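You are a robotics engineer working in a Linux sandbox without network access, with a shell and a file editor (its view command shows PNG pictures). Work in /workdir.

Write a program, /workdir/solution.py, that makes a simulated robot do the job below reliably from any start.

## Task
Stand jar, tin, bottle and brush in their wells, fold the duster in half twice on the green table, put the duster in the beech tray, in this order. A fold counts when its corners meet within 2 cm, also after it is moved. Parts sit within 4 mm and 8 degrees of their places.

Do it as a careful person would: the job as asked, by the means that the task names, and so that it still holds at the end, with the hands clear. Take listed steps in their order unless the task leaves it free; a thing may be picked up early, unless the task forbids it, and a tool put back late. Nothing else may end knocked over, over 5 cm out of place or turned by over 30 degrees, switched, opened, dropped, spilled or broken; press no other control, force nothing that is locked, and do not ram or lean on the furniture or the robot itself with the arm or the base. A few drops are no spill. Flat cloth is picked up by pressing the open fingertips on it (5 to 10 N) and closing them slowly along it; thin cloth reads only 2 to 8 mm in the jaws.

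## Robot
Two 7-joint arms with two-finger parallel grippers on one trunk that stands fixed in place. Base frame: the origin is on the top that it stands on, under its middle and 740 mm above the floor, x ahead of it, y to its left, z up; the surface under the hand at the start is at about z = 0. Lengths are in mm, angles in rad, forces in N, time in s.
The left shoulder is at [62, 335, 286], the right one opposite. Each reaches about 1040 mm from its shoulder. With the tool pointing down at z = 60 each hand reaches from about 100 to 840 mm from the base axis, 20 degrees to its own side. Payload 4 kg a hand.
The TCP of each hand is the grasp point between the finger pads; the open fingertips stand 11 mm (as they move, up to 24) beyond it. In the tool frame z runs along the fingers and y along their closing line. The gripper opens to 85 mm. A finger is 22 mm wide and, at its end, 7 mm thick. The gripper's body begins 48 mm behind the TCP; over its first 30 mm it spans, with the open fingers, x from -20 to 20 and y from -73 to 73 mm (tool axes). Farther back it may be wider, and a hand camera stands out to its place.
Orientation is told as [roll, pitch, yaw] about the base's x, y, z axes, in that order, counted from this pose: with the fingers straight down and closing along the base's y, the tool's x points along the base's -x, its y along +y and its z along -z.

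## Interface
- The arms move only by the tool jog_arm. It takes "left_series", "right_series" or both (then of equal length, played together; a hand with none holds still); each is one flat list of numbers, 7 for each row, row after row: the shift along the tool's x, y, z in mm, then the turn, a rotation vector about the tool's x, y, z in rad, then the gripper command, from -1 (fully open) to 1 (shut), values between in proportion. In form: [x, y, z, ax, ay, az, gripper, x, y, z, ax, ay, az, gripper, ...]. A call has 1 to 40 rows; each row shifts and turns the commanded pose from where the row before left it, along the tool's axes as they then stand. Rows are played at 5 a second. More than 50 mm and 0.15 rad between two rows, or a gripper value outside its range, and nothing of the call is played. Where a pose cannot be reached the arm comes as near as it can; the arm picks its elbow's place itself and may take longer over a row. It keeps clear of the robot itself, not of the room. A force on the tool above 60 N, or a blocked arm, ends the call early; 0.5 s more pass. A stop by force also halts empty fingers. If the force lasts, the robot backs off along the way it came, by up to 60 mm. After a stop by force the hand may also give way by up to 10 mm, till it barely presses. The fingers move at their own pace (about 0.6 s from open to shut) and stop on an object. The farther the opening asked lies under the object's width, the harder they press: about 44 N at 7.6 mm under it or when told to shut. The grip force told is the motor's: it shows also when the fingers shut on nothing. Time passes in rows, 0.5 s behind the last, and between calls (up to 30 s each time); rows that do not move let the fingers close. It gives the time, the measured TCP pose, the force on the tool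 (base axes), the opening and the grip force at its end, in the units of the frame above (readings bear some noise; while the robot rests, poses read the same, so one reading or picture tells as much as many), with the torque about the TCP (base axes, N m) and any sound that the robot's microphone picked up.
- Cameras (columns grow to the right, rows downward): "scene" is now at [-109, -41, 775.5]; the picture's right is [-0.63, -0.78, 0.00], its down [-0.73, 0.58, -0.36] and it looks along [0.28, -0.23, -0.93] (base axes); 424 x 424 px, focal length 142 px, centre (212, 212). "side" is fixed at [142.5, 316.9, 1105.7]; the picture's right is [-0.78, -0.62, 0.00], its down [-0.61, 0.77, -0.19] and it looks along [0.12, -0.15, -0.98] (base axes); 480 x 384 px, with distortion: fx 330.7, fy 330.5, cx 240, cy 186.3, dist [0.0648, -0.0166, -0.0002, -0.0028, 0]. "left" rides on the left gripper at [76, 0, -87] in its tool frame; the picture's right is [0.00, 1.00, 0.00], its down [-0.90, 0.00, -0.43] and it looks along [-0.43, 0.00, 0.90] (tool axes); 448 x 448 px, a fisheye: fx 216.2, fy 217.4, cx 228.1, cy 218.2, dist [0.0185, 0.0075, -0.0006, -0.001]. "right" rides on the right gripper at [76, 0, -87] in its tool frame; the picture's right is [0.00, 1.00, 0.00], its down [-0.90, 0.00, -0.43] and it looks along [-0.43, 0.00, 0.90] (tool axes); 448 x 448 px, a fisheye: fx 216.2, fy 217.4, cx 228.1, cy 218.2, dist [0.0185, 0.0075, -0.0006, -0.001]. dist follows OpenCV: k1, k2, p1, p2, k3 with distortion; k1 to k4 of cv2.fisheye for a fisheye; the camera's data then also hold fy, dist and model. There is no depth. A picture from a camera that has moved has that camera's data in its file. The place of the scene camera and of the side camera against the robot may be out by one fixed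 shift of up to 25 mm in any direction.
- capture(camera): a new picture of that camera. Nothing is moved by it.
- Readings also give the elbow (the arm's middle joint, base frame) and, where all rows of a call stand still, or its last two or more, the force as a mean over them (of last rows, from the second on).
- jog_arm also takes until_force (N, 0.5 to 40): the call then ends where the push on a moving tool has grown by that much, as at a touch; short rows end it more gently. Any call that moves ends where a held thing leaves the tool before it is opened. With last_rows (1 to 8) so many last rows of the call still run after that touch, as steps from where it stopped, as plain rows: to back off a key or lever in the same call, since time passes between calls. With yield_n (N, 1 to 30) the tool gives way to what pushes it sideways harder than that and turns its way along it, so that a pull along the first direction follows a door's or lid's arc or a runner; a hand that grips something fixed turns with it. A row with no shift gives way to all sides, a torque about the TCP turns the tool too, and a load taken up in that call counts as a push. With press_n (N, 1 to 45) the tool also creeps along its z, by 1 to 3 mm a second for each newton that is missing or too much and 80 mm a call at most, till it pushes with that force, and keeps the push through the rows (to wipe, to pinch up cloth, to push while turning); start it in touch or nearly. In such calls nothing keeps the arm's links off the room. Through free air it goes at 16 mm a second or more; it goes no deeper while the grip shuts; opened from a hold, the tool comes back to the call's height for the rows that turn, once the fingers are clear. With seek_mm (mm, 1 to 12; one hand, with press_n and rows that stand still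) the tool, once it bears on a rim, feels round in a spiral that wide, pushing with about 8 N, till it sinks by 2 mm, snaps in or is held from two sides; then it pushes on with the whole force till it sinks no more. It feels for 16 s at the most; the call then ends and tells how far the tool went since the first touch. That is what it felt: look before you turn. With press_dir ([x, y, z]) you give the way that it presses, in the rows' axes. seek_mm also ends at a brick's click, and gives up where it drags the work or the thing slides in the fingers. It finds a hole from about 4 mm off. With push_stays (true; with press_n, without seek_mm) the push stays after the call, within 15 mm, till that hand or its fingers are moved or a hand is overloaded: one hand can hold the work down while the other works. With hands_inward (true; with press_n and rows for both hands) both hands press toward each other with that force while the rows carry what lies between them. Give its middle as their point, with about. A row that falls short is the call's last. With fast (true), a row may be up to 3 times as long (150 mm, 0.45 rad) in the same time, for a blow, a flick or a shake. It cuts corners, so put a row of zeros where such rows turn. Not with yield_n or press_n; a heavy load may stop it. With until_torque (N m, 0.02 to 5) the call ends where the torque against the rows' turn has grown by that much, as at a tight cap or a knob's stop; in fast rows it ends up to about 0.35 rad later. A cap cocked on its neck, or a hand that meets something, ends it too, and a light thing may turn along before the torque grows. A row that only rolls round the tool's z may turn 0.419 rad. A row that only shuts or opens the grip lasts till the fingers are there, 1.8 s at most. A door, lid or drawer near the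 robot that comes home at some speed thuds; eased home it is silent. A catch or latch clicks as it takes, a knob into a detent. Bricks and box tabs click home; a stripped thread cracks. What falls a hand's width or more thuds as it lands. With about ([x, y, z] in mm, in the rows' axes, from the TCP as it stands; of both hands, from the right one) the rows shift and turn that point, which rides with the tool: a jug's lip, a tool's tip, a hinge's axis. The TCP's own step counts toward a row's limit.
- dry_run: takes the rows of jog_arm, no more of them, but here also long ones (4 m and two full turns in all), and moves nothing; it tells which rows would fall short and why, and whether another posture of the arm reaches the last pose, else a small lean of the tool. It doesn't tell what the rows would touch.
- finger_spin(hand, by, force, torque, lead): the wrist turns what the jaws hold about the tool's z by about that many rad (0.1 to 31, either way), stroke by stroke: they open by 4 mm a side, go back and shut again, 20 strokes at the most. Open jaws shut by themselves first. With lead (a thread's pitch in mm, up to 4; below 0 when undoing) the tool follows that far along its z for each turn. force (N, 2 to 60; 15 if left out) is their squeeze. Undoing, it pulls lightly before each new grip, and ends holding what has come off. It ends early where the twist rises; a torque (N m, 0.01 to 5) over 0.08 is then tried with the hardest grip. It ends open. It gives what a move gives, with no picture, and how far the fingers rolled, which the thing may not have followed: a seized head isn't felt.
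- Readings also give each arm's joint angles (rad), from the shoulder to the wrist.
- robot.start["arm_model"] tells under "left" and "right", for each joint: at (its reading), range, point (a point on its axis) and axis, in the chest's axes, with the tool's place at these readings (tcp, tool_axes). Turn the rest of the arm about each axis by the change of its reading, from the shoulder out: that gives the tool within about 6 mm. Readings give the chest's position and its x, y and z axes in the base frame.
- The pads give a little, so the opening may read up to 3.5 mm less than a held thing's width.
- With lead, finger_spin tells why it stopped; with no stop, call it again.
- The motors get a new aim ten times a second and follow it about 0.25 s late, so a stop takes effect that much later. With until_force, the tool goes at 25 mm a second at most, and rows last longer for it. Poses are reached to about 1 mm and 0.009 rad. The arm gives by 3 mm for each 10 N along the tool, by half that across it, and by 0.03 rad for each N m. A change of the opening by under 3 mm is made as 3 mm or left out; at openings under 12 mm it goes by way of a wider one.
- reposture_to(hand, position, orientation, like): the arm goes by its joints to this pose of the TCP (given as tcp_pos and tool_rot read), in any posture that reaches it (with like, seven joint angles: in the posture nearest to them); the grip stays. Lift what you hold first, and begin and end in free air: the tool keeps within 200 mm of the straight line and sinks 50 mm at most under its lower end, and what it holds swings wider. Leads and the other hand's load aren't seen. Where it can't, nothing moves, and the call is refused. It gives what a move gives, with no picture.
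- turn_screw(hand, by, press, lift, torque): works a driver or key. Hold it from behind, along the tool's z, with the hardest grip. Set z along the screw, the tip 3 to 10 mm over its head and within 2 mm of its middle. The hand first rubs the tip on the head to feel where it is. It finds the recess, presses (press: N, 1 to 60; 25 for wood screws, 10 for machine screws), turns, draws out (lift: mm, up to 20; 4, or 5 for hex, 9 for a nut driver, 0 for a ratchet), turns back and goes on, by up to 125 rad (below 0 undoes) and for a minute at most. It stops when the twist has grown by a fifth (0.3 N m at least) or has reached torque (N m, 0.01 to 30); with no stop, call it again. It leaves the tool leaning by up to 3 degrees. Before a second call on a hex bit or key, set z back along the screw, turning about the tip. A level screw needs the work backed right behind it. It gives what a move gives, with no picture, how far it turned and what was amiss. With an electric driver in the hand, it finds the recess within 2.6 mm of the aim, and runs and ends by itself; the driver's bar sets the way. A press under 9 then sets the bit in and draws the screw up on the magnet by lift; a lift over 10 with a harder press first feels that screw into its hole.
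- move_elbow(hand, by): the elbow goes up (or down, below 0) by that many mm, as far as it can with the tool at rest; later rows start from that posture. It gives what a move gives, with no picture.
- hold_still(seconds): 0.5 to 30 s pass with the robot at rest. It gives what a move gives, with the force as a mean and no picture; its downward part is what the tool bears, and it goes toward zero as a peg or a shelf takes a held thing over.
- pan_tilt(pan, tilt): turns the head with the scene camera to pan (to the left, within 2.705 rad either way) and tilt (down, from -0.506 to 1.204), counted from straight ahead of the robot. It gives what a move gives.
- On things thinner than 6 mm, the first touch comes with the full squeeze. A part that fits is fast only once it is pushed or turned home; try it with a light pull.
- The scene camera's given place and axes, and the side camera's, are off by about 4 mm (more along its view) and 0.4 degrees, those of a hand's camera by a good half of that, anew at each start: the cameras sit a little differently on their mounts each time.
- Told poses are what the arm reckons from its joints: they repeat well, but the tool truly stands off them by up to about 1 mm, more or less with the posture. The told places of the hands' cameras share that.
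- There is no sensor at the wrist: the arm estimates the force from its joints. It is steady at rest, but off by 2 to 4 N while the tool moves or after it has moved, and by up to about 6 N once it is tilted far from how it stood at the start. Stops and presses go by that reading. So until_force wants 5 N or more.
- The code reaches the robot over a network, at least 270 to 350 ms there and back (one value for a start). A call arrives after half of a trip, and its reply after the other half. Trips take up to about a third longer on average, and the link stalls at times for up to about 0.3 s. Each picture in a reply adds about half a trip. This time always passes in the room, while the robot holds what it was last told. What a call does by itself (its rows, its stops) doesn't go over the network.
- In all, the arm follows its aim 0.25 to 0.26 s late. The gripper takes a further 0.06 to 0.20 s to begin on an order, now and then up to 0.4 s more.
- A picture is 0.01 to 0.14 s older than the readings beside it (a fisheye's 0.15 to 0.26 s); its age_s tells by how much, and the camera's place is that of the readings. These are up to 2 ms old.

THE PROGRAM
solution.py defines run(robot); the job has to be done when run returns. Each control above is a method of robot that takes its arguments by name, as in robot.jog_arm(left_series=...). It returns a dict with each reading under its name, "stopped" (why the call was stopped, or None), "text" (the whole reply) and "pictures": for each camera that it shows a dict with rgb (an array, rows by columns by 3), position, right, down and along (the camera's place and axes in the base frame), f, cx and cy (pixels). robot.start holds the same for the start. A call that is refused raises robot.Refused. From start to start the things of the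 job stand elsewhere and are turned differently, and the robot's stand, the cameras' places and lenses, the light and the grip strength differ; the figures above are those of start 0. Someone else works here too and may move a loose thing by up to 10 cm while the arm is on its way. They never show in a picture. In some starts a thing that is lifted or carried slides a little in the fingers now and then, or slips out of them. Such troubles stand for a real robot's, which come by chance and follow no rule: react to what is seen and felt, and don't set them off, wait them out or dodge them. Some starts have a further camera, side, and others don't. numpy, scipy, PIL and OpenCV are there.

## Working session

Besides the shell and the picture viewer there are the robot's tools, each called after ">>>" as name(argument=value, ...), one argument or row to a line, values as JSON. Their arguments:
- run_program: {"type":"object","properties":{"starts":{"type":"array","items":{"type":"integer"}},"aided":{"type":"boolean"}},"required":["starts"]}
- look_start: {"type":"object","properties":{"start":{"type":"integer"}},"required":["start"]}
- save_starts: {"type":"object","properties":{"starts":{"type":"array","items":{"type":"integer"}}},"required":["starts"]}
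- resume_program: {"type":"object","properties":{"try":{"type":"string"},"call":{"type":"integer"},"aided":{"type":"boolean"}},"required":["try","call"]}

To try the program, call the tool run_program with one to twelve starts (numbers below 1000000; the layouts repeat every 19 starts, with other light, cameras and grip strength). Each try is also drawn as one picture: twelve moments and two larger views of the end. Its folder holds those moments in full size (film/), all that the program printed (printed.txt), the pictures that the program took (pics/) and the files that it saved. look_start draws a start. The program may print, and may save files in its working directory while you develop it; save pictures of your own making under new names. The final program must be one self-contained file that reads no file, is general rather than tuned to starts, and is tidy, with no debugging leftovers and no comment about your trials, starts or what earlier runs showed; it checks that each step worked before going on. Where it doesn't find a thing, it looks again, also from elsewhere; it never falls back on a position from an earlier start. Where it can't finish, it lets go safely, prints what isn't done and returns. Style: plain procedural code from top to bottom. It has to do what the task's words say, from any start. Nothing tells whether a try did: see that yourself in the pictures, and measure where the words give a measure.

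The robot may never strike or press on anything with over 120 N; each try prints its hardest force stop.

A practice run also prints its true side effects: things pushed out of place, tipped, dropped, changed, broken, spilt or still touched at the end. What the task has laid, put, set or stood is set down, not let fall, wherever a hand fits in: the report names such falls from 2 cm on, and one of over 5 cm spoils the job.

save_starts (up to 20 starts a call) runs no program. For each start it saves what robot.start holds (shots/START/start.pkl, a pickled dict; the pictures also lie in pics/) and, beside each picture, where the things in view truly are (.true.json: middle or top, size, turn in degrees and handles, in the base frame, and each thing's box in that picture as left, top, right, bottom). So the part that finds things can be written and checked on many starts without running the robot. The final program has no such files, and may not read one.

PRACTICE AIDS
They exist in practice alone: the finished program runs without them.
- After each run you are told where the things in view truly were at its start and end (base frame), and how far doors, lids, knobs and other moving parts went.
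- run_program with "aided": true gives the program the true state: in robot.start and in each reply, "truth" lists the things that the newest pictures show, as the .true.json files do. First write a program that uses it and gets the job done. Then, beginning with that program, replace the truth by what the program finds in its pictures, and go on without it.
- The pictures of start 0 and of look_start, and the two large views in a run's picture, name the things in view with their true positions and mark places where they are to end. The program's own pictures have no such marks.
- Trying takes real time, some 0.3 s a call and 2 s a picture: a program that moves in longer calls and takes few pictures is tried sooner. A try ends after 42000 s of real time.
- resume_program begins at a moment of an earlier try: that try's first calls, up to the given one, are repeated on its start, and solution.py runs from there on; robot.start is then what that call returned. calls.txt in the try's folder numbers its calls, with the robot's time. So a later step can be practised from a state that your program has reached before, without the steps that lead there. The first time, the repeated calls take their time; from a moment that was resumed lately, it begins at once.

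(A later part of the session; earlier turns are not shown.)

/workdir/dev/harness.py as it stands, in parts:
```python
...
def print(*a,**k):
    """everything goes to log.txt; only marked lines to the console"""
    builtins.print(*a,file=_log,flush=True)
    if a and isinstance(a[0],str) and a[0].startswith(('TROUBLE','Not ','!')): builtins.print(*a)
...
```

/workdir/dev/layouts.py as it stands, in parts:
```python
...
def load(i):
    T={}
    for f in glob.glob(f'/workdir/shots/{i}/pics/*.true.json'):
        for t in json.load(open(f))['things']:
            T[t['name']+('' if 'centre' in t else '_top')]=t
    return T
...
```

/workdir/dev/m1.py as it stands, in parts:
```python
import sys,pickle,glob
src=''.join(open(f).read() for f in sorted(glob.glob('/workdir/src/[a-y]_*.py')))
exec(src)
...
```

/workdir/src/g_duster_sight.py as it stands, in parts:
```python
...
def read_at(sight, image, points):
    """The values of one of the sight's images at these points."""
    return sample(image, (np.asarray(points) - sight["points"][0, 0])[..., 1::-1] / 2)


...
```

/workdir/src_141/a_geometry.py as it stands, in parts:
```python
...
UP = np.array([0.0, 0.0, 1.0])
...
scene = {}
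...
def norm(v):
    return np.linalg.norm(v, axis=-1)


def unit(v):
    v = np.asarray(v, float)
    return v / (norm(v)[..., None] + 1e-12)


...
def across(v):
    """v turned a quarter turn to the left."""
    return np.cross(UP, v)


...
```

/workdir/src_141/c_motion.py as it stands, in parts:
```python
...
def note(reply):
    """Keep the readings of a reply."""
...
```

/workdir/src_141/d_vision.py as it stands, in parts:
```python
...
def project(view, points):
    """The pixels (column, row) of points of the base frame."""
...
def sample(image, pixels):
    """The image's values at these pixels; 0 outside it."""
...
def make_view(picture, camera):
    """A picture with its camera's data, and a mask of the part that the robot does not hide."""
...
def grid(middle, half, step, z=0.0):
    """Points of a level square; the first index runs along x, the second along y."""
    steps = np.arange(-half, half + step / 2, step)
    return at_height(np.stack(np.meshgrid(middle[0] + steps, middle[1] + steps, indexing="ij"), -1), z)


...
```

```bash
cd /workdir; grep -h "wall" runs/0[5-9]*/log.txt runs/1*/log.txt 2>/dev/null | tail -4; cat > dev/d4.py <<'EOF'
import re,sys,ast,numpy as np
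for s in sys.argv[2:]:
    print('==',s); out=[]
    for l in open(f'/workdir/runs/{sys.argv[1]}_start{s}/log.txt'):
        if l.startswith('sight'):
            m=re.match(r'sight v(\d+) t=(\d+) area (\S+)',l); out.append(f'\n v{int(m[1])} t{m[2]} a{m[3]}')
        elif l.startswith('   true'): C=np.array(ast.literal_eval(l[8:l.index(']]')+2]))
        elif l.startswith('corners'):
            cs=ast.literal_eval(l[8:]); o=[(int(np.argmin(np.linalg.norm(C[:,:2]-t,axis=1))),sh,x) for t,sh,x in cs]
            out.append('['+' '.join(f'{i}:{sh:.0f}{"" if x else "?"}'+(f'z{C[i,2]:.0f}' if abs(C[i,2]-1)>3 else '') for i,sh,x in sorted(o))+']')
        elif l.startswith('pair'):
            p=l.split(); pts=np.array(ast.literal_eval(l[l.index('[['):l.index(']]')+2])); out.append(f'P{p[2]}(c{float(p[1]):.1f},'+''.join(str(int(np.argmin(np.linalg.norm(C-q,axis=1)))) for q in pts)+')')
        elif l.startswith('hang'): out.append('HANG')
        elif l.startswith(('stroke','bend')): p=l.split(); out.append(p[0]+('' if float(p[2])<=2.5 else '-no'))
        elif l.startswith(('turn plan','back plan','second plan','stow')): out.append(l.split()[0].upper())
        elif l.startswith('Looking'): out.append('!')
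        elif l.startswith('line'): out.append('L')
    print(' '.join(out))
EOF
python3 dev/d4.py 147 99 100 102 104 105 108 109 110 112 114 116 117
```

```text
   == items call 80 sim 222.8 wall 322
   ==  call 27 sim 702.9 wall 90
   ==  call 15 sim 662.9 wall 55
   ==  call 27 sim 726.5 wall 202
== 99
! ! 
 v55 t457 a0.20 HANG 
 v57 t515 a0.29 P330(c2.3,31) 
 v58 t587 a0.52 P188(c3.6,01) 
 v59 t670 a0.88 [0:3 1:6z-4 2:25?z-33 3:0] L L P196(c-0.8,03) 
 v60 t749 a0.99 [0:13 1:4 2:1z6 3:5] L L stroke 
 v62 t764 a1.00 [0:5 1:3 2:1z6 3:5] L L L L bend 
 v68 t816 a1.00 [0:9 1:4 2:-0z6 3:2] L L TURN P276(c0.3,12) 
 v69 t871 a0.71 [0:-1z9 1:-2?z6 2:-2?z7 3:2] BACK P196(c3.5,12) 
 v71 t966 a0.88 [0:1 1:6 2:6z-3 3:26?z-44] L L P196(c-0.8,10) 
 v72 t1040 a0.98 [0:6 1:6 2:2z7 3:0] L L L L bend bend 
 v79 t1113 a0.98 [0:5 1:4 2:4 3:0] L L L L P273(c2.3,23) 
 v80 t1181 a0.52 SECOND P131(c2.1,21) ! 
 v82 t1235 a0.45 P148(c4.8,23) 
 v83 t1321 a0.39 HANG 
 v84 t1384 a0.28 P124(c2.5,23) 
 v86 t1453 a0.28 P330(c5.8,20) 
 v88 t1524 a0.27
== 100

 v32 t273 a0.25 HANG ! 
 v33 t302 a0.19 HANG 
 v34 t363 a0.36 P124(c3.4,21) 
 v35 t440 a0.71 P164(c1.4,30) 
 v36 t491 a0.98 [0:3 1:2 2:-2 3:15] L L stroke 
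 v38 t517 a0.98 [0:4 1:4 2:-2 3:10] L L TURN P276(c0.3,21) 
 v39 t570 a0.71 [0:2 1:1? 2:-2? 3:7z12] bend BACK P192(c2.0,21) 
 v42 t643 a0.97 [0:2 1:7z-5 2:0 3:10] L L stroke 
 v44 t656 a0.98 [0:2 1:6z-5 2:-0 3:11] L L TURN P269(c0.5,10) 
 v45 t726 a0.67 [0:8? 1:-0? 2:-2z6 3:6z11] bend BACK P192(c2.3,10) 
 v48 t817 a0.98 [0:5?z11 1:3 2:1 3:5] L L P172(c2.0,03) 
 v49 t886 a0.94 [0:3 1:1 2:0 3:26?z-30] L L P196(c-0.8,12) 
 v50 t935 a0.96 [0:-0 1:5 2:4 3:3] L L L L 
 v55 t988 a0.96 [0:-1 1:4 2:2 3:1] L L L L P266(c1.2,01) 
 v56 t1060 a0.51 SECOND P132(c0.5,13) 
 v58 t1141 a0.27 STOW 
 v62 t1198 a0.26 
 v65 t1209 a0.26 HANG 
 v66 t1262 a0.38 P128(c3.5,01) 
 v67 t1326 a0.45 P330(c1.4,32) 
 v68 t1404 a0.40 P120(c3.0,01) 
 v69 t1474 a0.35 P330(c2.5,31) 
 v70 t1550 a0.63
== 102
! 
 v44 t445 a0.20 HANG 
 v46 t529 a0.27 P330(c2.8,02) 
 v47 t610 a0.62 P184(c1.2,01) 
 v48 t672 a0.51 P200(c2.5,01) 
 v49 t737 a0.54 HANG 
 v50 t781 a0.37 P140(c2.0,01) 
 v51 t848 a0.54 P160(c2.4,30) 
 v52 t901 a0.77 P168(c2.0,12) 
 v53 t973 a0.83 [0:0?z8 1:7?z9 2:-1z9 3:2] L P188(c0.5,23) 
 v54 t1046 a0.95 [0:2 1:2z9 2:-1z10 3:3] L L 
 v59 t1094 a0.95 [0:1 1:1z9 2:-1z10 3:3] L L P268(c3.5,21) 
 v60 t1153 a0.51 SECOND P130(c6.3,31) 
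 v63 t1236 a0.26 STOW 
 v67 t1318 a0.26 bend-no 
 v71 t1331 a0.26 
 v74 t1341 a0.26 HANG 
 v75 t1383 a0.53 P330(c2.5,13) ! 
 v76 t1448 a0.56 P330(c3.2,13) 
 v78 t1539 a0.54
== 104

 v33 t274 a0.21 HANG 
 v34 t322 a0.46 P330(c1.7,01) 
 v35 t388 a0.57 P124(c3.0,01) 
 v36 t455 a0.77 P176(c0.9,32) 
 v37 t513 a0.91 [0:-1 1:35? 2:6 3:3] L L P168(c1.3,01) 
 v38 t572 a0.91 [0:4 1:37? 2:2 3:0] L L P192(c-1.0,32) 
 v39 t637 a0.95 [0:-1z5 1:16? 2:4 3:2] L stroke 
 v41 t652 a0.99 [0:-1 1:28? 2:2 3:2] L L TURN P276(c0.3,32) 
 v42 t706 a0.63 [0:-0z9 1:-2z19 2:10? 3:2?] BACK P200(c0.6,32) 
 v44 t778 a0.97 [0:-2 1:11 2:2z6 3:15?] stroke stroke 
 v47 t804 a1.00 [0:-0 1:10 2:2z6 3:2] L L TURN P279(c0.3,32) 
 v48 t863 a0.66 [0:-1z8 1:5z17 2:3?z9 3:-1?] bend BACK P196(c0.7,32) 
 v52 t969 a0.64 P188(c0.9,32) 
 v54 t1043 a0.65 P196(c1.1,01) 
 v55 t1120 a0.50 P140(c2.0,21) 
 v56 t1181 a0.80 [0:-4z7 1:35?z8 2:8? 3:62?] P164(c2.4,10) 
 v57 t1258 a0.93 [0:2 1:46?z10 2:-0 3:-1] L L stroke 
 v59 t1275 a0.93 [0:3 1:36?z8 2:6 3:-1] L TURN P269(c0.2,23) 
 v60 t1337 a0.69 [0:-4z9 1:10z18 2:-1?z11 3:2?] stroke bend BACK P192(c0.9,23) 
 v64 t1437 a0.97 [0:-0z6 1:12 2:4 3:2] L L stroke 
 v66 t1453 a0.97 [0:-1z6 1:12 2:5 3:2] L L TURN P277(c0.2,23) 
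 v67 t1513 a0.66 [0:-2z8 1:5z15 2:-2?z7 3:-2?] bend BACK P196(c0.9,23) 
 v70 t1622 a0.95
== 105

 v29 t211 a0.16 HANG 
 v30 t271 a0.47 P330(c1.5,12) 
 v31 t331 a0.42 P172(c2.7,32) 
 v32 t403 a0.58 P168(c2.7,01) 
 v33 t471 a0.93 [0:19? 1:8z-7 2:1 3:2] L stroke 
 v35 t486 a0.95 [0:11? 1:9z-8 2:2 3:2] L P192(c-0.5,32) ! 
 v36 t533 a0.95 [0:12? 1:8z-8 2:1 3:2] L P192(c-0.3,32) 
 v37 t596 a0.96 [0:1 1:0 2:2 3:5] L L L L 
 v42 t639 a0.96 [0:3 1:1 2:2 3:4] L L L L P274(c1.0,32) 
 v43 t707 a0.52 SECOND P132(c2.2,31) ! 
 v45 t760 a0.46 P152(c1.9,32) 
 v46 t822 a0.87 [0:0 1:1 2:2 3:40?] P180(c0.7,03) 
 v47 t887 a0.97 [0:3 1:0 2:0 3:9] L L stroke 
 v49 t918 a1.00 [0:2 1:1 2:1 3:1] L L L L 
 v54 t961 a1.00 [0:3 1:0 2:2 3:2] L L L L P274(c0.9,03) 
 v55 t1030 a0.49 
 v56 t1032 a0.49 P196(c1.6,13) 
 v58 t1091 a0.43 P184(c2.0,13) 
 v60 t1156 a0.34 HANG 
 v61 t1194 a0.34 P330(c2.2,12) 
 v63 t1261 a0.29 P330(c3.2,12) 
 v65 t1333 a0.30 P128(c2.5,13) 
 v66 t1399 a0.40 P120(c3.2,13) 
 v67 t1466 a0.41 HANG 
 v68 t1527 a0.40
== 108

 v32 t258 a0.17 HANG 
 v33 t319 a0.35 P330(c2.2,03) 
 v35 t400 a0.58 P192(c3.5,10) 
 v36 t468 a0.91 [0:-2 1:2z10 2:2 3:15?z-20] L P330(c0.5,13) 
 v38 t532 a0.53 P192(c3.8,03) 
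 v39 t604 a0.97 [0:3z-5 1:-1 2:-1z23 3:4] L L L L bend-no 
 v45 t667 a0.97 [0:3z-5 1:-0 2:-1z23 3:4] L L L L P270(c2.0,01) 
 v46 t728 a0.51 SECOND P129(c2.0,00) ! 
 v48 t779 a0.46 P164(c3.0,01) 
 v49 t849 a0.93 [0:3 1:28? 2:-1 3:2] L L P180(c0.7,21) 
 v50 t920 a0.93 [0:2 1:42? 2:-1 3:3] L L P196(c0.6,32) 
 v51 t992 a0.98 [0:1 1:2 2:-2z7 3:13?] L L stroke 
 v53 t1005 a1.00 [0:1 1:2 2:-2z7 3:1] L L L L 
 v58 t1033 a1.00 [0:2 1:2 2:-2z7 3:0] L L L L P275(c2.0,01) 
 v59 t1112 a0.52 SECOND P131(c2.1,33) 
 v61 t1176 a0.27 STOW 
 v65 t1232 a0.25 
 v68 t1243 a0.26 HANG 
 v69 t1294 a0.45 P330(c2.0,01) 
 v70 t1353 a0.67 P128(c2.4,32) 
 v71 t1423 a0.77 P140(c5.8,01) 
 v72 t1517 a0.44
== 109

 v29 t242 a0.18 HANG 
 v31 t311 a0.25 P330(c4.8,03) 
 v32 t386 a0.57 P164(c2.6,03) 
 v33 t442 a0.69 P140(c3.7,10) 
 v34 t512 a0.85 [0:-1 1:32? 2:6?z-20 3:29?z-30] P140(c3.2,21) 
 v35 t580 a0.84 [0:2 1:45? 2:-3z13 3:8z-13] P188(c1.3,32) 
 v36 t664 a0.89 [0:12z-19 1:3 2:-0 3:50?] L L P192(c1.5,21) 
 v37 t725 a0.81 [0:10?z-45 1:9?z-29 2:0 3:1z17] L P140(c2.4,03) 
 v38 t791 a0.93 [0:14? 1:7z-8 2:0 3:13?z10] L stroke-no stroke-no 
 v41 t794 a0.93 [0:14? 1:8z-8 2:1 3:6z10] L L TURN P279(c0.7,12) 
 v42 t862 a0.65 [0:1 1:-2?z8 2:0? 3:2] BACK P196(c5.2,12) 
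 v45 t935 a0.35 P140(c4.5,10) 
 v47 t1006 a0.30 HANG 
 v48 t1054 a0.39 P330(c2.0,31) 
 v49 t1123 a0.48 P330(c2.2,31) 
 v51 t1191 a0.64 P192(c6.2,32) 
 v52 t1279 a0.62 P140(c6.0,01) 
 v53 t1378 a0.82 [0:16?z21 1:67?z8 2:28?z-24 3:3] P140(c2.5,30) 
 v54 t1450 a0.71 P140(c3.2,23) 
 v55 t1526 a0.92
== 110

 v31 t265 a0.16 P330(c4.2,13) 
 v32 t337 a0.45 P124(c6.6,03) 
 v33 t414 a0.62 P176(c2.6,10) 
 v34 t477 a0.95 [0:0 1:16?z6 2:3z41 3:15z-17] L L stroke 
 v36 t503 a0.97 [0:-1 1:1z6 2:1z41 3:17z-17] L L L L bend-no 
 v42 t534 a0.90 [0:-1 1:33?z6 2:2z41 3:28?z-17] P200(c1.6,23) 
 v43 t591 a0.93 [0:0 1:1z7 2:1z5 3:9] L L stroke 
 v45 t606 a1.00 [0:-0 1:1z7 2:3 3:2] L L L L 
 v50 t646 a1.00 [0:0 1:0z7 2:3 3:2] L L L L P276(c0.6,30) 
 v51 t705 a0.50 SECOND P128(c1.1,11) 
 v53 t770 a0.26 STOW ! 
 v58 t813 a0.25 STOW ! 
 v63 t873 a0.26 STOW 
 v67 t941 a0.27 
 v70 t954 a0.27 HANG 
 v71 t991 a0.35 P184(c3.0,10) 
 v72 t1045 a0.94 [0:0z6 1:3 2:20? 3:33?z-34] L P192(c-0.4,10) 
 v73 t1111 a0.97 [0:9? 1:18? 2:-1 3:-0] L stroke 
 v75 t1132 a0.93 [0:6 1:51? 2:1 3:1] L L P192(c0.1,03) 
 v76 t1197 a0.94 [0:-1z9 1:0 2:-0 3:4] L L L L 
 v81 t1241 a0.94 [0:-2z9 1:-0 2:0 3:4] L L L L P275(c1.4,12) 
 v82 t1315 a0.54 
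 v83 t1318 a0.54 P196(c2.4,12) 
 v84 t1386 a0.98 [0:1z19 1:28?z-11 2:-3z10 3:2z10] L L P192(c-0.3,03) 
 v85 t1448 a0.96 [0:3 1:1 2:-1 3:3] L L L L 
 v90 t1497 a0.95 [0:5 1:2 2:-0 3:4] L L L P200(c0.4,32) 
 v91 t1552 a0.98
== 112

 v31 t240 a0.23 HANG ! 
 v33 t295 a0.38 P330(c2.7,31) 
 v34 t358 a0.49 P160(c1.7,21) 
 v35 t414 a0.92 [0:0 1:53? 2:1 3:-0z9] L L P192(c0.2,30) 
 v36 t476 a0.94 [0:2 1:17 2:1 3:3z8] L stroke 
 v38 t503 a0.98 [0:4 1:31? 2:2 3:4z8] L L P196(c-0.7,32) 
 v39 t566 a0.97 [0:-1 1:19 2:3 3:8z7] stroke stroke 
 v42 t601 a0.99 [0:-1 1:30? 2:2 3:1z7] L L TURN P277(c0.3,30) 
 v43 t656 a0.68 [0:7?z9 1:30?z23 2:-0 3:-1?z9] stroke bend BACK P192(c2.0,30) 
 v46 t746 a0.71 P200(c0.8,21) 
 v47 t804 a0.96 [0:-0 1:25?z10 2:10 3:2z9] L P188(c1.2,23) 
 v48 t871 a0.92 [0:-0 1:16 2:5 3:18?z10] stroke stroke 
 v51 t914 a0.94 [0:-0 1:15 2:12?z-15 3:15?z7] TURN P279(c0.5,10) 
 v52 t979 a0.69 [0:1? 1:8?z9 2:-0z6 3:3] bend BACK P192(c0.7,10) 
 v55 t1095 a0.57 P192(c0.8,10) 
 v57 t1153 a0.53 HANG 
 v58 t1208 a0.53 P168(c1.8,23) 
 v59 t1263 a0.74 P192(c1.6,21) 
 v60 t1321 a0.97 [0:-2z9 1:6z13 2:2z7 3:12] L L stroke 
 v62 t1354 a0.97 [0:-1z9 1:7z13 2:2z7 3:10] L L TURN P279(c0.3,21) 
 v63 t1402 a0.66 [0:0z6 1:1?z17 2:-2?z6 3:7z14] bend BACK P196(c1.9,21) 
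 v66 t1488 a0.99 [0:-2z8 1:6z14 2:7 3:2] L L L L bend bend-no 
 v73 t1547 a0.98
== 114

 v31 t255 a0.17 HANG 
 v33 t316 a0.34 P330(c2.9,12) 
 v34 t390 a0.66 P140(c3.2,03) 
 v35 t454 a0.71 P196(c2.1,01) 
 v36 t516 a0.86 [0:1?z-45 1:0?z-42 2:-2 3:3] L P196(c-0.9,32) 
 v37 t576 a0.99 [0:-2 1:-2z5 2:-5z15 3:4] L L L 
 v42 t614 a0.99 [0:-0 1:-2z5 2:-5z15 3:5] L L L P275(c1.3,30) 
 v43 t686 a0.50 
 v44 t689 a0.50 P184(c2.5,30) 
 v45 t748 a0.49 P330(c2.3,32) 
 v46 t832 a0.50 P156(c1.5,32) 
 v47 t895 a0.68 P188(c2.3,21) 
 v48 t951 a0.91 [0:4z30 1:18z-27 2:13? 3:4] stroke 
 v50 t966 a0.93 [0:3z30 1:27?z-26 2:8? 3:4] L P196(c-0.1,03) 
 v51 t1034 a0.98 [0:-2 1:-0 2:0 3:19?] L L stroke 
 v53 t1060 a0.99 [0:-1 1:1 2:2 3:1z8] L L L L 
 v58 t1090 a0.99 [0:-1 1:-0 2:2 3:2z8] L L L L P271(c1.2,01) 
 v59 t1158 a0.52 SECOND P132(c1.5,33) 
 v61 t1220 a0.27 STOW 
 v65 t1280 a0.26 
 v68 t1292 a0.26 HANG 
 v69 t1339 a0.48 P148(c3.3,21) 
 v70 t1407 a0.81 [0:34?z-34 1:53? 2:3?z24 3:11z33] P140(c2.5,23) 
 v71 t1470 a0.87 [0:-2 1:4?z8 2:2?z16 3:4] L P192(c0.8,30) 
 v72 t1526 a0.96
== 116

 v32 t265 a0.16 HANG 
 v34 t332 a0.31 P330(c2.4,13) 
 v35 t400 a0.56 P192(c2.4,12) 
 v36 t494 a0.47 P330(c3.9,12) ! 
 v37 t541 a0.48 P330(c4.1,12) ! 
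 v38 t588 a0.48 HANG 
 v39 t625 a0.50 P164(c1.2,32) 
 v40 t685 a0.69 P176(c4.4,12) 
 v41 t754 a0.98 [0:2 1:14 2:6 3:2] L L stroke 
 v43 t777 a0.98 [0:1 1:3 2:21? 3:1] L L P196(c-0.5,10) 
 v44 t844 a0.93 [0:5 1:61? 2:2 3:2] L L P192(c1.4,23) 
 v45 t919 a0.96 [0:1 1:2 2:9 3:26?z36] L stroke stroke 
 v48 t946 a0.99 [0:1 1:2 2:4 3:1] L L L L 
 v53 t987 a0.99 [0:0 1:2 2:5 3:-0] L L L L P276(c1.6,02) 
 v54 t1051 a0.53 SECOND P134(c6.5,31) 
 v57 t1148 a0.27 STOW 
 v61 t1204 a0.26
== 117
! ! ! 
 v68 t628 a0.19 HANG 
 v69 t678 a0.34 P330(c2.2,01) 
 v71 t762 a0.56 P176(c2.6,32) 
 v72 t833 a0.95 [0:-0 1:2 2:-1 3:61?] L L P192(c0.8,01) 
 v73 t912 a0.98 [0:6z-3 1:36? 2:-1 3:-2z13] L L P184(c0.2,21) 
 v74 t978 a0.97 [0:2 1:21? 2:-2z17 3:-1] L L stroke 
 v76 t994 a0.99 [0:1 1:22? 2:-2z8 3:-0] L L TURN P280(c0.5,30) 
 v77 t1054 a0.71 [0:-1? 1:5z8 2:-2z5 3:-1?z7] bend BACK P192(c2.8,30) 
 v80 t1152 a0.88 [0:2?z-30 1:7z10 2:-2z5 3:16?z-46] P196(c0.1,21) 
 v81 t1212 a0.96 [0:-0 1:8z10 2:2?z9 3:-1z5] L stroke 
 v83 t1228 a1.00 [0:-1 1:7z10 2:1 3:-2z5] L L L L bend ! 
 v88 t1304 a1.00 [0:-1 1:5z10 2:1 3:-1z5] L L L L P275(c1.1,13) 
 v89 t1358 a0.52 SECOND P134(c1.0,11) 
 v91 t1423 a0.27 bend 
 v95 t1466 a0.27 STOW 
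 v99 t1524 a0.26 
 v102 t1536 a0.26
```

```bash
cd /workdir; cat > dev/d5.py <<'EOF'
import re,sys,ast,glob,json,numpy as np
rows=[]
for f in sorted(glob.glob('/workdir/runs/1[2-4]*_*/log.txt')):
    area=None; act=None; special=None
    for l in open(f):
        if l.startswith('sight'):
            m=re.match(r'sight v(\d+) t=(\d+) area (\S+)',l)
            if not m: continue
            if act and act.get('lifted') and act['span']<=200 and act['special'] in(None,'back') and len(act['lifted'])==2: rows.append((area,act['span'],act['lifted'],act['press'],float(m[3]),act['special'],f[14:26],m[1]))
            area=float(m[3]); act=None; special=None
        elif l.startswith(('turn plan','back plan','second plan')): special=l.split()[0]
        elif l.startswith('pair'): act=dict(span=int(l.split()[2]),special=special)
        elif l.startswith('pressed') and act and 'press' not in act: act['press']=l[l.rindex('['):].strip()
        elif l.startswith('lifted') and act and 'lifted' not in act: act['lifted']=ast.literal_eval(l[7:])
rows=[r for r in rows if r[0] is not None]
for lo,hi in((0,.45),(.45,.6),(.6,.8),(.8,1.1)):
    print('area',lo,hi)
    for a,b in((0,1.7),(1.7,2.2),(2.2,2.8),(2.8,3.5),(3.5,20)):
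        R=[r for r in rows if lo<=r[0]<hi and a<=max(r[2])<b]
        if R: print('   thick',a,b,len(R),'after',np.round(np.mean([r[4] for r in R]),2),sorted(round(r[4],2) for r in R) if len(R)<25 else np.percentile([r[4] for r in R],(10,30,50,70,90)))
for r in rows:
    if r[5]=='back': print(r)
print('second folds')
for d in sorted(glob.glob('/workdir/runs/1[0-4]*_*/rec.jsonl')):
    prev=None
    for l in open(d):
        x=json.loads(l)
        if x.get('stage')==2 and prev==1 and x.get('C') and x.get('lifted') and len(x['lifted'])==2 and x['plan'].get('first') and x['plan'].get('tilt'):
            C=np.array(x['C']); h=x['lifted'][x['plan']['first']=='right']
            if h<3.5: print(d[14:26],h,x['lifted'],'gap',round(max(np.linalg.norm(p-q) for p in C for q in C)),x['m'] and round(min(x['m'].get('gap',0),99)),x['plan'].get('opening'))
        prev=x.get('stage')
EOF
python3 dev/d5.py; grep -A12 "sight v042" runs/147_start104/log.txt | cut -c1-200
```

```text
area 0 0.45
   thick 0 1.7 1 after 0.23 [0.23]
   thick 1.7 2.2 10 after 0.67 [0.3, 0.39, 0.4, 0.65, 0.67, 0.8, 0.8, 0.8, 0.94, 0.97]
   thick 2.2 2.8 24 after 0.7 [0.28, 0.41, 0.43, 0.45, 0.45, 0.46, 0.54, 0.56, 0.58, 0.61, 0.67, 0.73, 0.77, 0.8, 0.8, 0.87, 0.88, 0.89, 0.9, 0.91, 0.93, 0.93, 0.95, 0.96]
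   thick 2.8 3.5 27 after 0.54 [0.34  0.36  0.55  0.684 0.776]
   thick 3.5 20 39 after 0.44 [0.3   0.348 0.39  0.466 0.712]
area 0.45 0.6
   thick 0 1.7 1 after 0.95 [0.95]
   thick 1.7 2.2 57 after 0.84 [0.528 0.86  0.89  0.93  0.95 ]
   thick 2.2 2.8 58 after 0.74 [0.434 0.561 0.82  0.929 0.963]
   thick 2.8 3.5 38 after 0.56 [0.39  0.451 0.5   0.676 0.813]
   thick 3.5 20 60 after 0.43 [0.27  0.27  0.345 0.49  0.791]
area 0.6 0.8
   thick 0 1.7 4 after 0.62 [0.19, 0.44, 0.92, 0.94]
   thick 1.7 2.2 46 after 0.9 [0.825 0.885 0.92  0.96  0.97 ]
   thick 2.2 2.8 83 after 0.87 [0.718 0.86  0.92  0.95  0.978]
   thick 2.8 3.5 24 after 0.7 [0.2, 0.25, 0.36, 0.41, 0.51, 0.58, 0.64, 0.65, 0.66, 0.71, 0.73, 0.76, 0.77, 0.77, 0.77, 0.8, 0.8, 0.84, 0.86, 0.9, 0.9, 0.96, 0.97, 1.0]
   thick 3.5 20 8 after 0.69 [0.42, 0.57, 0.58, 0.7, 0.71, 0.79, 0.85, 0.91]
area 0.8 1.1
   thick 0 1.7 4 after 0.89 [0.8, 0.87, 0.91, 0.98]
   thick 1.7 2.2 103 after 0.94 [0.87 0.93 0.95 0.96 0.98]
   thick 2.2 2.8 209 after 0.93 [0.83 0.92 0.95 0.97 0.98]
   thick 2.8 3.5 43 after 0.94 [0.894 0.93  0.94  0.96  0.97 ]
   thick 3.5 20 12 after 0.88 [0.7, 0.79, 0.83, 0.86, 0.86, 0.91, 0.93, 0.93, 0.94, 0.95, 0.95, 0.96]
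(0.68, 192, [2.5, 3.1], '[8.1, 11.0]', 0.58, 'back', '141_start100', '042')
(0.58, 192, [2.0, 2.0], '[7.9, 12.6]', 0.97, 'back', '141_start102', '073')
(0.66, 196, [2.4, 1.9], '[9.3, 5.4]', 0.95, 'back', '141_start104', '045')
(0.64, 176, [7.9, 2.9], '[5.5, 5.1]', 0.58, 'back', '141_start104', '053')
(0.7, 196, [2.4, 1.9], '[7.5, 4.2]', 0.91, 'back', '141_start104', '074')
(0.67, 192, [2.0, 2.4], '[8.0, 8.2]', 0.94, 'back', '141_start108', '072')
(0.64, 188, [2.4, 2.0], '[9.8, 9.5]', 0.85, 'back', '141_start108', '091')
(0.59, 188, [1.6, 2.4], '[11.2, 9.6]', 0.47, 'back', '141_start109', '043')
(0.7, 192, [0.0, 2.4], '[6.9, 10.1]', 0.3, 'back', '141_start109', '054')
(0.63, 200, [1.9, 2.6], '[11.9, 4.2]', 0.9, 'back', '141_start110', '038')
(0.7, 196, [2.6, 1.9], '[9.9, 7.0]', 0.99, 'back', '141_start110', '043')
(0.65, 196, [1.9, 2.6], '[10.1, 6.3]', 0.96, 'back', '141_start110', '048')
(0.66, 140, [2.0, 2.0], '[7.3, 7.8]', 0.88, 'back', '141_start112', '066')
(0.64, 180, [2.3, 2.3], '[9.5, 7.5]', 0.97, 'back', '141_start114', '050')
(0.66, 192, [2.0, 2.3], '[8.5, 7.2]', 0.67, 'back', '141_start114', '056')
(0.6, 192, [2.3, 2.3], '[5.6, 8.1]', 0.99, 'back', '141_start114', '062')
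(0.66, 196, [2.0, 2.3], '[8.6, 8.2]', 0.97, 'back', '141_start114', '067')
(0.71, 188, [1.6, 2.0], '[9.4, 6.6]', 0.91, 'back', '141_start114', '072')
(0.6, 184, [2.0, 2.0], '[9.8, 6.5]', 0.96, 'back', '141_start114', '077')
(0.66, 192, [2.0, 2.0], '[11.2, 6.9]', 0.98, 'back', '141_start114', '082')
(0.66, 192, [3.6, 2.0], '[4.9, 8.9]', 0.57, 'back', '141_start116', '044')
(0.66, 192, [2.3, 2.3], '[5.8, 6.4]', 0.96, 'back', '141_start116', '053')
(0.71, 200, [2.3, 2.3], '[6.7, 7.6]', 0.94, 'back', '141_start116', '058')
(0.71, 196, [2.1, 2.8], '[11.1, 5.4]', 1.0, 'back', '141_start99/', '074')
(0.66, 168, [0.7, 2.0], '[8.0, 6.1]', 0.91, 'back', '144_start114', '010')
(0.61, 188, [2.3, 2.0], '[8.0, 5.5]', 0.95, 'back', '144_start114', '016')
(0.71, 192, [2.5, 2.5], '[7.9, 9.1]', 0.97, 'back', '147_start100', '042')
(0.67, 192, [2.5, 2.5], '[9.5, 8.9]', 0.98, 'back', '147_start100', '048')
(0.63, 200, [2.4, 2.4], '[5.7, 4.6]', 0.97, 'back', '147_start104', '044')
(0.66, 196, [3.1, 2.4], '[5.8, 3.9]', 0.64, 'back', '147_start104', '052')
(0.69, 192, [2.9, 2.4], '[7.3, 3.9]', 0.97, 'back', '147_start104', '064')
(0.66, 196, [2.4, 2.4], '[8.9, 5.4]', 0.95, 'back', '147_start104', '070')
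(0.65, 196, [1.9, 2.4], '[6.3, 9.9]', 0.35, 'back', '147_start109', '045')
(0.68, 192, [2.9, 2.0], '[8.6, 8.5]', 0.71, 'back', '147_start112', '046')
(0.69, 192, [2.3, 0.0], '[5.9, 8.6]', 0.57, 'back', '147_start112', '055')
(0.66, 196, [2.3, 2.0], '[-0.4, 2.0]', 0.99, 'back', '147_start112', '066')
(0.71, 192, [2.5, 1.5], '[8.2, 8.6]', 0.88, 'back', '147_start117', '080')
(0.71, 196, [2.1, 2.4], '[9.9, 7.4]', 0.88, 'back', '147_start99/', '071')
second folds
128_start41/ 1.6 [1.6, 0.0] gap 312 0 32.0
128_start46/ 2.8 [2.8, 2.8] gap 25 0 32.0
128_start48/ 0.0 [3.2, 0.0] gap 297 None 32.0
128_start48/ 3.2 [3.2, 0.0] gap 246 None 56.0
128_start52/ 2.9 [3.6, 2.9] gap 114 0 40.0
sight v042 t=706 area 0.63 whole True [(1.02, [461.0, 159.0]), (1.02, [370.0, 177.0]), (1.02, [477.0, 422.0]), (1.02, [384.0, 436.0])]
   true [[364.0, 463.0, 9.0], [348.0, 160.0, 19.0], [441.0, 136.0, 4.0], [455.0, 450.0, 3.0]] 0.62 gaps [304, 336, 97, 92, 310, 314]
corners [([363.0, 461.0], -0.5, True), ([347.0, 154.0], -2.3, True), ([537.0, 129.0], 10.5, False), ([562.0, 445.0], 2.3, False)]
close -2.3 0.9
edge 200 0.36 0.28
back plan 0.64
pair 0.64 200 [[472.0, 390.0, 0.0], [458.0, 191.0, 0.0]] -> [[411.0, 431.0, 11.0], [269.0, 289.0, 11.0]] [-0.71  0.71  0.  ]
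pressed {'left': -1.0, 'right': -1.0} [5.7, 4.6]
lifted [2.4, 2.4]
sight v044 t=778 area 0.97 whole True [(1.02, [442.0, 100.0]), (1.02, [615.0, 297.0]), (1.0, [243.0, 272.0])]
   true [[649.0, 299.0, 3.0], [442.0, 90.0, 1.0], [214.0, 269.0, 6.0], [430.0, 483.0, 1.0]] 0.94 gaps [294, 436, 290, 286, 393, 304]
corners [([422.0, 502.0], 14.7, False), ([211.0, 272.0], 2.0, True), ([444.0, 68.0], 11.4, True), ([647.0, 303.0], -1.9, True)]
stroke left 0.0 [422. 502.   0.] [0. 0. 0.]
```

```bash
cd /workdir; sed -n 1,110p src/d_vision.py; cat dev/fake.py; sed -n 1,30p src/a_geometry.py
```

```text
# ---------------------------------------------------------------- cameras

# The felt's red, green and blue against its green, as logarithms.
FELT_COLOUR = np.array([-0.245, 0.0, -0.175])


def project(view, points):
    """The pixels (column, row) of points of the base frame."""
    x, y, z = np.moveaxis((np.asarray(points, float) - view["position"]) @ view["axes"], -1, 0)
    if view.get("model") == "fisheye":
        radius = np.hypot(x, y) + 1e-9
        angle = np.arctan2(radius, z)
        scale = angle * np.polyval([*view["dist"][::-1], 1], np.minimum(angle, 1.5) ** 2) / radius
    else:
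        scale = 1 / np.maximum(z, 1e-3)
    return np.stack([view["f"] * x * scale + view["cx"], view.get("fy", view["f"]) * y * scale + view["cy"]], -1)


def sample(image, pixels):
    """The image's values at these pixels; 0 outside it."""
    flat = np.clip(pixels, -9, 9999).reshape(-1, 2).astype(np.float32)
    padded = np.zeros(((len(flat) // 1024 + 1) * 1024, 2), np.float32)
    padded[:len(flat)] = flat
    values = cv2.remap(image, padded.reshape(-1, 1024, 2), None, cv2.INTER_LINEAR)
    return values.reshape(len(padded), *image.shape[2:])[:len(flat)].reshape(pixels.shape[:-1] + image.shape[2:])


def make_view(picture, camera):
    """A picture with its camera's data, and a mask of the part that the robot does not hide."""
    view = dict(picture, camera=camera, position=np.array(picture["position"], float),
                axes=Rotation.from_matrix(np.stack([picture[k] for k in ("right", "down", "along")], 1)).as_matrix(),
                rgb=np.asarray(picture["rgb"])[..., :3].astype(np.float32))
    rows, columns = view["rgb"].shape[:2]
    free = np.zeros((rows, columns), np.uint8)
    free[2:-2, 2:-2] = 1
    if camera in HANDS:
        row, column = np.mgrid[:rows, :columns]
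        free[np.hypot(row - view["cy"], column - view["cx"]) > 1.1 * view["f"]] = 0
        low, aside = (row - view["cy"]) / view["f"], np.abs(column - view["cx"]) / view["f"]
        between_fingers = (aside < opening_of(camera) / 270 - 0.02) & (low < 0.5)
        free[(low > 0.07 + 0.6 * np.maximum(aside - 0.55, 0)) & ~between_fingers] = 0
        view["tool"] = pose_of(camera)[1]
        view["position"] += view["tool"] @ scene.get((camera, "mount"), np.zeros(3))
    balls = [(ball[:3], ball[3]) for ball in MAST if camera in HANDS]
    for hand in HANDS:
        balls += list(zip(*arm_balls(hand, pose_of(hand))))[:9 if hand == camera else None]
    for middle, radius in balls:
        way = middle - view["position"]
        if way @ view["axes"][:, 2] > 1.5 * radius:
            rim = circle_edges(middle, unit(way), 1.15 * radius)[:, 0]
            cv2.fillConvexPoly(free, np.clip(project(view, rim), -3000, 3000).astype(np.int32), 0)
    view["free"] = free.astype(np.float32)
    raw = view["rgb"]
    if "table" in scene:
        balance_colours(view)
    view.update(colours_of(view["rgb"]))
    # Where blue cloth is overexposed, only its red tells it from white.
    lack_of_red = np.minimum(*(rgb[..., 2] - rgb[..., 0] for rgb in (raw, view["rgb"])))
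    view["blue"] = np.maximum(view["blue"], above(raw[..., 2], 240, 5) * above(lack_of_red, 20, 10)).astype(np.float32)
    return view


def balance_colours(view):
    """Take the camera's colour cast out of a view, going by the felt."""
    points = grid(scene["table"][0], 750, 10).reshape(-1, 3)
    points = points[(box_distance(points, scene["table"]) < -50) & (unit(points - view["position"])[:, 2] < -0.6)]
    pixels = project(view, points)
    logs = np.log(sample(view["rgb"], pixels[sample(view["free"], pixels) > 0.9]) + 6)
    casts = logs - logs[:, 1:2] - FELT_COLOUR
    casts = casts[norm(casts) < 0.25]
    if len(casts) > 400:
        scene[view["camera"], "cast"] = np.median(casts, 0)
    view["rgb"] = np.maximum((view["rgb"] + 6) * np.exp(-scene.get((view["camera"], "cast"), 0.0)) - 6, 0).astype(np.float32)


def capture(camera):
    return make_view(arm["robot"].capture(camera=camera)["pictures"][camera], camera)


def above(value, limit, softness):
    """A soft step from 0 to 1 where the value passes the limit."""
    return 0.5 + 0.5 * np.tanh((value - limit) / softness)


def colours_of(rgb):
    """For each colour that matters here, how surely (0 to 1) each pixel shows it."""
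    red, light, blue = np.moveaxis(np.log(rgb + 6), -1, 0)
    red, blue = red - light, blue - light
    plain = above(red, -0.09, 0.04) * above(-red, -0.2, 0.06) * above(blue, -0.33, 0.08) * above(-blue, -0.1, 0.05)
    return {"felt": above(-red, 0.14, 0.07) * above(-blue, -0.05, 0.06) * above(blue - red, -0.1, 0.1),
            "wood": above(red, 0.04, 0.07) * above(red - blue, 0.25, 0.1),
            "blue": above(blue, 0.1, 0.06) * above(blue - red, 0.25, 0.1),
            "red": above(red, 0.5, 0.15) * above(red + blue, 0.4, 0.15),
            "yellow": above(-blue - 1.6 * red, 0.22, 0.1) * above(red, -0.06, 0.04) * above(light, 4.3, 0.2),
            "amber": above(red, 0.3, 0.1) * above(-red - blue, -0.45, 0.15) * above(-light, -4.9, 0.2),
            "pale": plain * above(light, 4.65, 0.15),
            "black": plain * above(-light, -4.7, 0.15),
            "dark": above(-light, -4.45, 0.2)}


def look_at(target, distance, hands=HANDS, slant=0.0, side=None, spin=None):
    """Take a picture with a hand's camera this far from the target.

    As nearly as the arm can, it looks down at this slant, from this side, with the hand spun this far.
    """
    facings, leans, sides = (a.ravel() for a in np.meshgrid(np.arange(20) * np.pi / 10, [0.0, 0.1, 0.2, 0.35, 0.55, 0.75],
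                                                            np.arange(12) * np.pi / 6))
    best = None
# a kinematic stand-in for the robot, to catch slips in the code before a long run
import pickle,sys,os,glob
os.makedirs('/tmp/fake',exist_ok=True); os.chdir('/tmp/fake')
exec(compile(open('/workdir/solution.py').read(),'solution','exec'))
class Fake:
    class Refused(Exception): pass
    def __init__(s,run,k):
        s.run=run; s.load(k); s.start=dict(s.d['readings'],truth=s.d['truth'],pictures={}); s.r=dict(s.start); s.cloth=4.
        s.pose={h:(np.array(s.r[h+'_tcp_pos'],float),Rotation.from_euler('xyz',s.r[h+'_tool_rot']).as_matrix()@TOOL_DOWN) for h in HANDS}
    def load(s,k): s.d=pickle.load(open(f'/workdir/runs/{s.run}/v{k:03d}.pkl','rb'))
    def reply(s,dt):
        s.r=dict(s.r,time_s=s.r['time_s']+dt+.9,stopped=None,text='',truth=s.d['truth'])
        for h in HANDS:
            p,a=s.pose[h]; s.r[h+'_tcp_pos']=p.tolist(); s.r[h+'_tool_rot']=Rotation.from_matrix(a@TOOL_DOWN).as_euler('xyz').tolist()
            s.r[h+'_joint angles']=joint_angles(h,(p,a)).tolist(); s.r[h+'_elbow']=elbow_and_wrist(h,(p,a))[0].tolist()
        return s.r
    def jog_arm(s,left_series=None,right_series=None,**k):
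        n=0
        for h,rows in (('left',left_series),('right',right_series)):
            if rows:
                R=np.reshape(rows,(-1,7)); n=len(R); p,a=s.pose[h]; assert n<=40 and norm(R[:,:3]).max()<=50 and norm(R[:,3:6]).max()<=.15
                for r in R: p=p+a@r[:3]; a=a@turn(r[3:6])
                s.pose[h]=p,a; s.r[h+'_opening']=max(42.5*(1-R[-1,6]),s.cloth)
        return s.reply(n*.2)
    def move_elbow(s,**k): return s.reply(1)
    def hold_still(s,seconds): return s.reply(seconds)
    def reposture_to(s,hand,position,orientation,like):
        s.pose[hand]=np.array(position),Rotation.from_euler('xyz',orientation).as_matrix()@TOOL_DOWN; return s.reply(4)
    def capture(s,camera): return dict(s.reply(0),pictures={camera:s.d['picture']})
def fake(run,k):
    r=Fake(run,k); spy=resume(r,run,k); spy.quiet=True; return r
"""Stand four things in their wells, fold the duster twice and lay it in the tray.

Lengths are in mm, angles in rad, places in the robot's base frame.
A pose is a pair: the TCP and the matrix of the tool's axes.
"""
import collections
import itertools
import math

import cv2
import numpy as np
from scipy import ndimage
from scipy.optimize import least_squares, minimize
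from scipy.spatial.transform import Rotation

HANDS = ("left", "right")
OTHER = {"left": "right", "right": "left"}
SIDE = {"left": 1, "right": -1}
UP = np.array([0.0, 0.0, 1.0])
TOOL_DOWN = np.diag([-1.0, 1.0, -1.0])

# The robot: shoulders, the lengths of upper arm, forearm and hand, and balls (x, y, z, radius) that cover the head's mast.
SHOULDER = {"left": np.array([60.0, 330.0, 286.0]), "right": np.array([60.0, -330.0, 286.0])}
UPPER_ARM, FOREARM, HAND = 420.8, 314.3, 309.5
MAST = np.array([[0, 0, 20, 54], [45, 0, 90, 42], [0, 0, 80, 48], [-55, 0, 90, 42], [-110, 0, 100, 48], [-100, 0, 750, 80]]
                + [[8 - 0.19 * z, 0, z, 32] for z in range(140, 700, 40)])
CAMERA_AT = np.array([76.0, 0.0, -87.0])
NO_LOAD = np.zeros((0, 3))

# What the program knows while it runs: the robot's state and the things that it has found.
```

```bash
cd /workdir; cat > dev/d6.py <<'EOF'
import re,sys,ast,glob,json,pickle,time
exec(''.join(open(f).read() for f in sorted(glob.glob('/workdir/src/[a-y]_*.py'))))
rows=[]; t0=time.time()
for f in sorted(glob.glob('/workdir/runs/1[2-4]*_*/log.txt')):
    area=None; act=None; special=None
    for l in open(f):
        if l.startswith('sight'):
            m=re.match(r'sight v(\d+) t=(\d+) area (\S+)',l)
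            if not m: continue
            if area and area<0.8 and act and act.get('lifted') and act['span']<=200 and act['special'] in(None,'back') and len(act['lifted'])==2: rows.append(dict(act,area=area,after=float(m[3]),run=f[:-8],v=v))
            area=float(m[3]); v=int(m[1]); act=None; special=None
        elif l.startswith(('turn plan','back plan','second plan')): special=l.split()[0]
        elif l.startswith('pair'): act=dict(span=int(l.split()[2]),cost=float(l.split()[1]),special=special,pts=np.array(ast.literal_eval(l[l.index('[['):l.index(']]')+2])))
        elif l.startswith('pressed') and act and 'press' not in act: act['press']=ast.literal_eval(l[l.rindex('['):].strip()); act['level']=list(eval(l[8:l.index('}')+1]).values())
        elif l.startswith('lifted') and act and 'lifted' not in act: act['lifted']=ast.literal_eval(l[7:])
out=[]
for r in rows:
    if min(r['level'])<-1.5: continue
    try: d=pickle.load(open(f"{r['run']}/v{r['v']:03d}.pkl",'rb'))
    except Exception: continue
    scene.clear(); scene.update(d['scene']); note(d['readings']); view=make_view(d['picture'],d['camera'])
    mid=r['pts'].mean(0); P=grid(mid,200,2,3.0); px=project(view,P); blue=sample(view['blue'],px)
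    mask=ndimage.binary_fill_holes(cv2.morphologyEx(cv2.medianBlur((blue>.5).astype(np.uint8),3),cv2.MORPH_CLOSE,cv2.getStructuringElement(cv2.MORPH_ELLIPSE,(9,9))))
    dist=cv2.distanceTransform(mask.astype(np.uint8),cv2.DIST_L2,5)*2; S=dict(points=P)
    r['inside']=read_at(S,dist,r['pts']); r['blue']=read_at(S,ndimage.minimum_filter(blue,5),r['pts'])
    line=unit(r['pts'][1]-r['pts'][0]); g=mid+line*np.arange(-150,150,1.25)[None,:,None]+across(line)*np.arange(-90,90,1.25)[:,None,None]+UP*3
    im=np.clip(sample(view['rgb'],project(view,g)),0,255).astype(np.uint8)[...,::-1].copy()
    for p,t in zip(r['pts'],r['lifted']):
        x=int(((p-mid)@line+150)/1.25); cv2.circle(im,(x,72),2,(0,0,255),-1); cv2.putText(im,str(t),(x-12,60),0,.4,(0,255,255) if t<2.8 else (0,0,255))
    cv2.putText(im,f"{r['area']:.2f}>{r['after']:.2f}",(2,12),0,.4,(255,255,255)); r['im']=im
    out.append(r)
pickle.dump(out,open('/tmp/sp.pkl','wb')); print(len(rows),len(out),time.time()-t0)
X=np.array([(r['inside'][i],r['blue'].min(),r['lifted'][i],r['press'][i],r['area'],r['after']) for r in out for i in (0,1)])
for inset in (0,1):
    for a,b in((0,18),(18,28),(28,36),(36,46),(46,65),(65,200)):
        s=(X[:,0]>=a)&(X[:,0]<b)&((X[:,1]>.8)==inset)
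        if s.any(): print('inset',inset,'inside',a,b,s.sum(),'thick>=2.8',(X[s,2]>=2.8).mean().round(2),'>=3.5',(X[s,2]>=3.5).mean().round(2),'miss',(X[s,2]<.6).mean().round(2),'after',X[s,5].mean().round(2))
for a,b in((-9,5),(5,8),(8,11),(11,14),(14,50)):
    s=(X[:,3]>=a)&(X[:,3]<b)&(X[:,0]>36); print('press',a,b,s.sum(),(X[s,2]>=2.8).mean().round(2))
for a,b in((0,135),(135,160),(160,185),(185,201)):
    for lo,hi in((0,.45),(.45,.6),(.6,.8)):
        R=[r for r in out if a<=r['span']<b and lo<=r['area']<hi]
        if R: print('span',a,b,'area',lo,len(R),np.mean([r['after'] for r in R]).round(2),np.mean([max(r['lifted'])>=2.8 for r in R]).round(2))
T=[r['im'] for r in out if max(r['lifted'])>=3.0][-48:]
cv2.imwrite('/workdir/out/sp.png',np.vstack([np.hstack(T[k:k+6]) for k in range(0,len(T)//6*6,6)]))
EOF
python3 dev/d6.py
```

```text
480 445 14.571478843688965
inset 0 inside 0 18 86 thick>=2.8 0.52 >=3.5 0.2 miss 0.03 after 0.63
inset 0 inside 18 28 420 thick>=2.8 0.14 >=3.5 0.06 miss 0.04 after 0.78
inset 0 inside 28 36 31 thick>=2.8 0.32 >=3.5 0.16 miss 0.0 after 0.67
inset 0 inside 36 46 38 thick>=2.8 0.39 >=3.5 0.16 miss 0.03 after 0.6
inset 0 inside 46 65 86 thick>=2.8 0.16 >=3.5 0.09 miss 0.03 after 0.79
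inset 0 inside 65 200 27 thick>=2.8 0.26 >=3.5 0.04 miss 0.0 after 0.65
inset 1 inside 0 18 16 thick>=2.8 0.5 >=3.5 0.31 miss 0.12 after 0.62
inset 1 inside 18 28 17 thick>=2.8 0.59 >=3.5 0.29 miss 0.0 after 0.54
inset 1 inside 28 36 16 thick>=2.8 0.44 >=3.5 0.06 miss 0.0 after 0.7
inset 1 inside 36 46 125 thick>=2.8 0.11 >=3.5 0.05 miss 0.08 after 0.71
inset 1 inside 46 65 27 thick>=2.8 0.19 >=3.5 0.07 miss 0.04 after 0.61
inset 1 inside 65 200 1 thick>=2.8 0.0 >=3.5 0.0 miss 0.0 after 0.57
press -9 5 46 0.2
press 5 8 109 0.17
press 8 11 111 0.17
press 11 14 34 0.24
press 14 50 3 0.0
span 0 135 area 0 24 0.56 0.75
span 0 135 area 0.45 11 0.57 0.73
span 0 135 area 0.6 4 0.73 0.75
span 135 160 area 0 34 0.5 0.71
span 135 160 area 0.45 38 0.65 0.47
span 135 160 area 0.6 16 0.73 0.31
span 160 185 area 0 38 0.59 0.55
span 160 185 area 0.45 58 0.76 0.36
span 160 185 area 0.6 53 0.86 0.25
span 185 201 area 0 5 0.57 0.6
span 185 201 area 0.45 72 0.75 0.24
span 185 201 area 0.6 92 0.85 0.12
```

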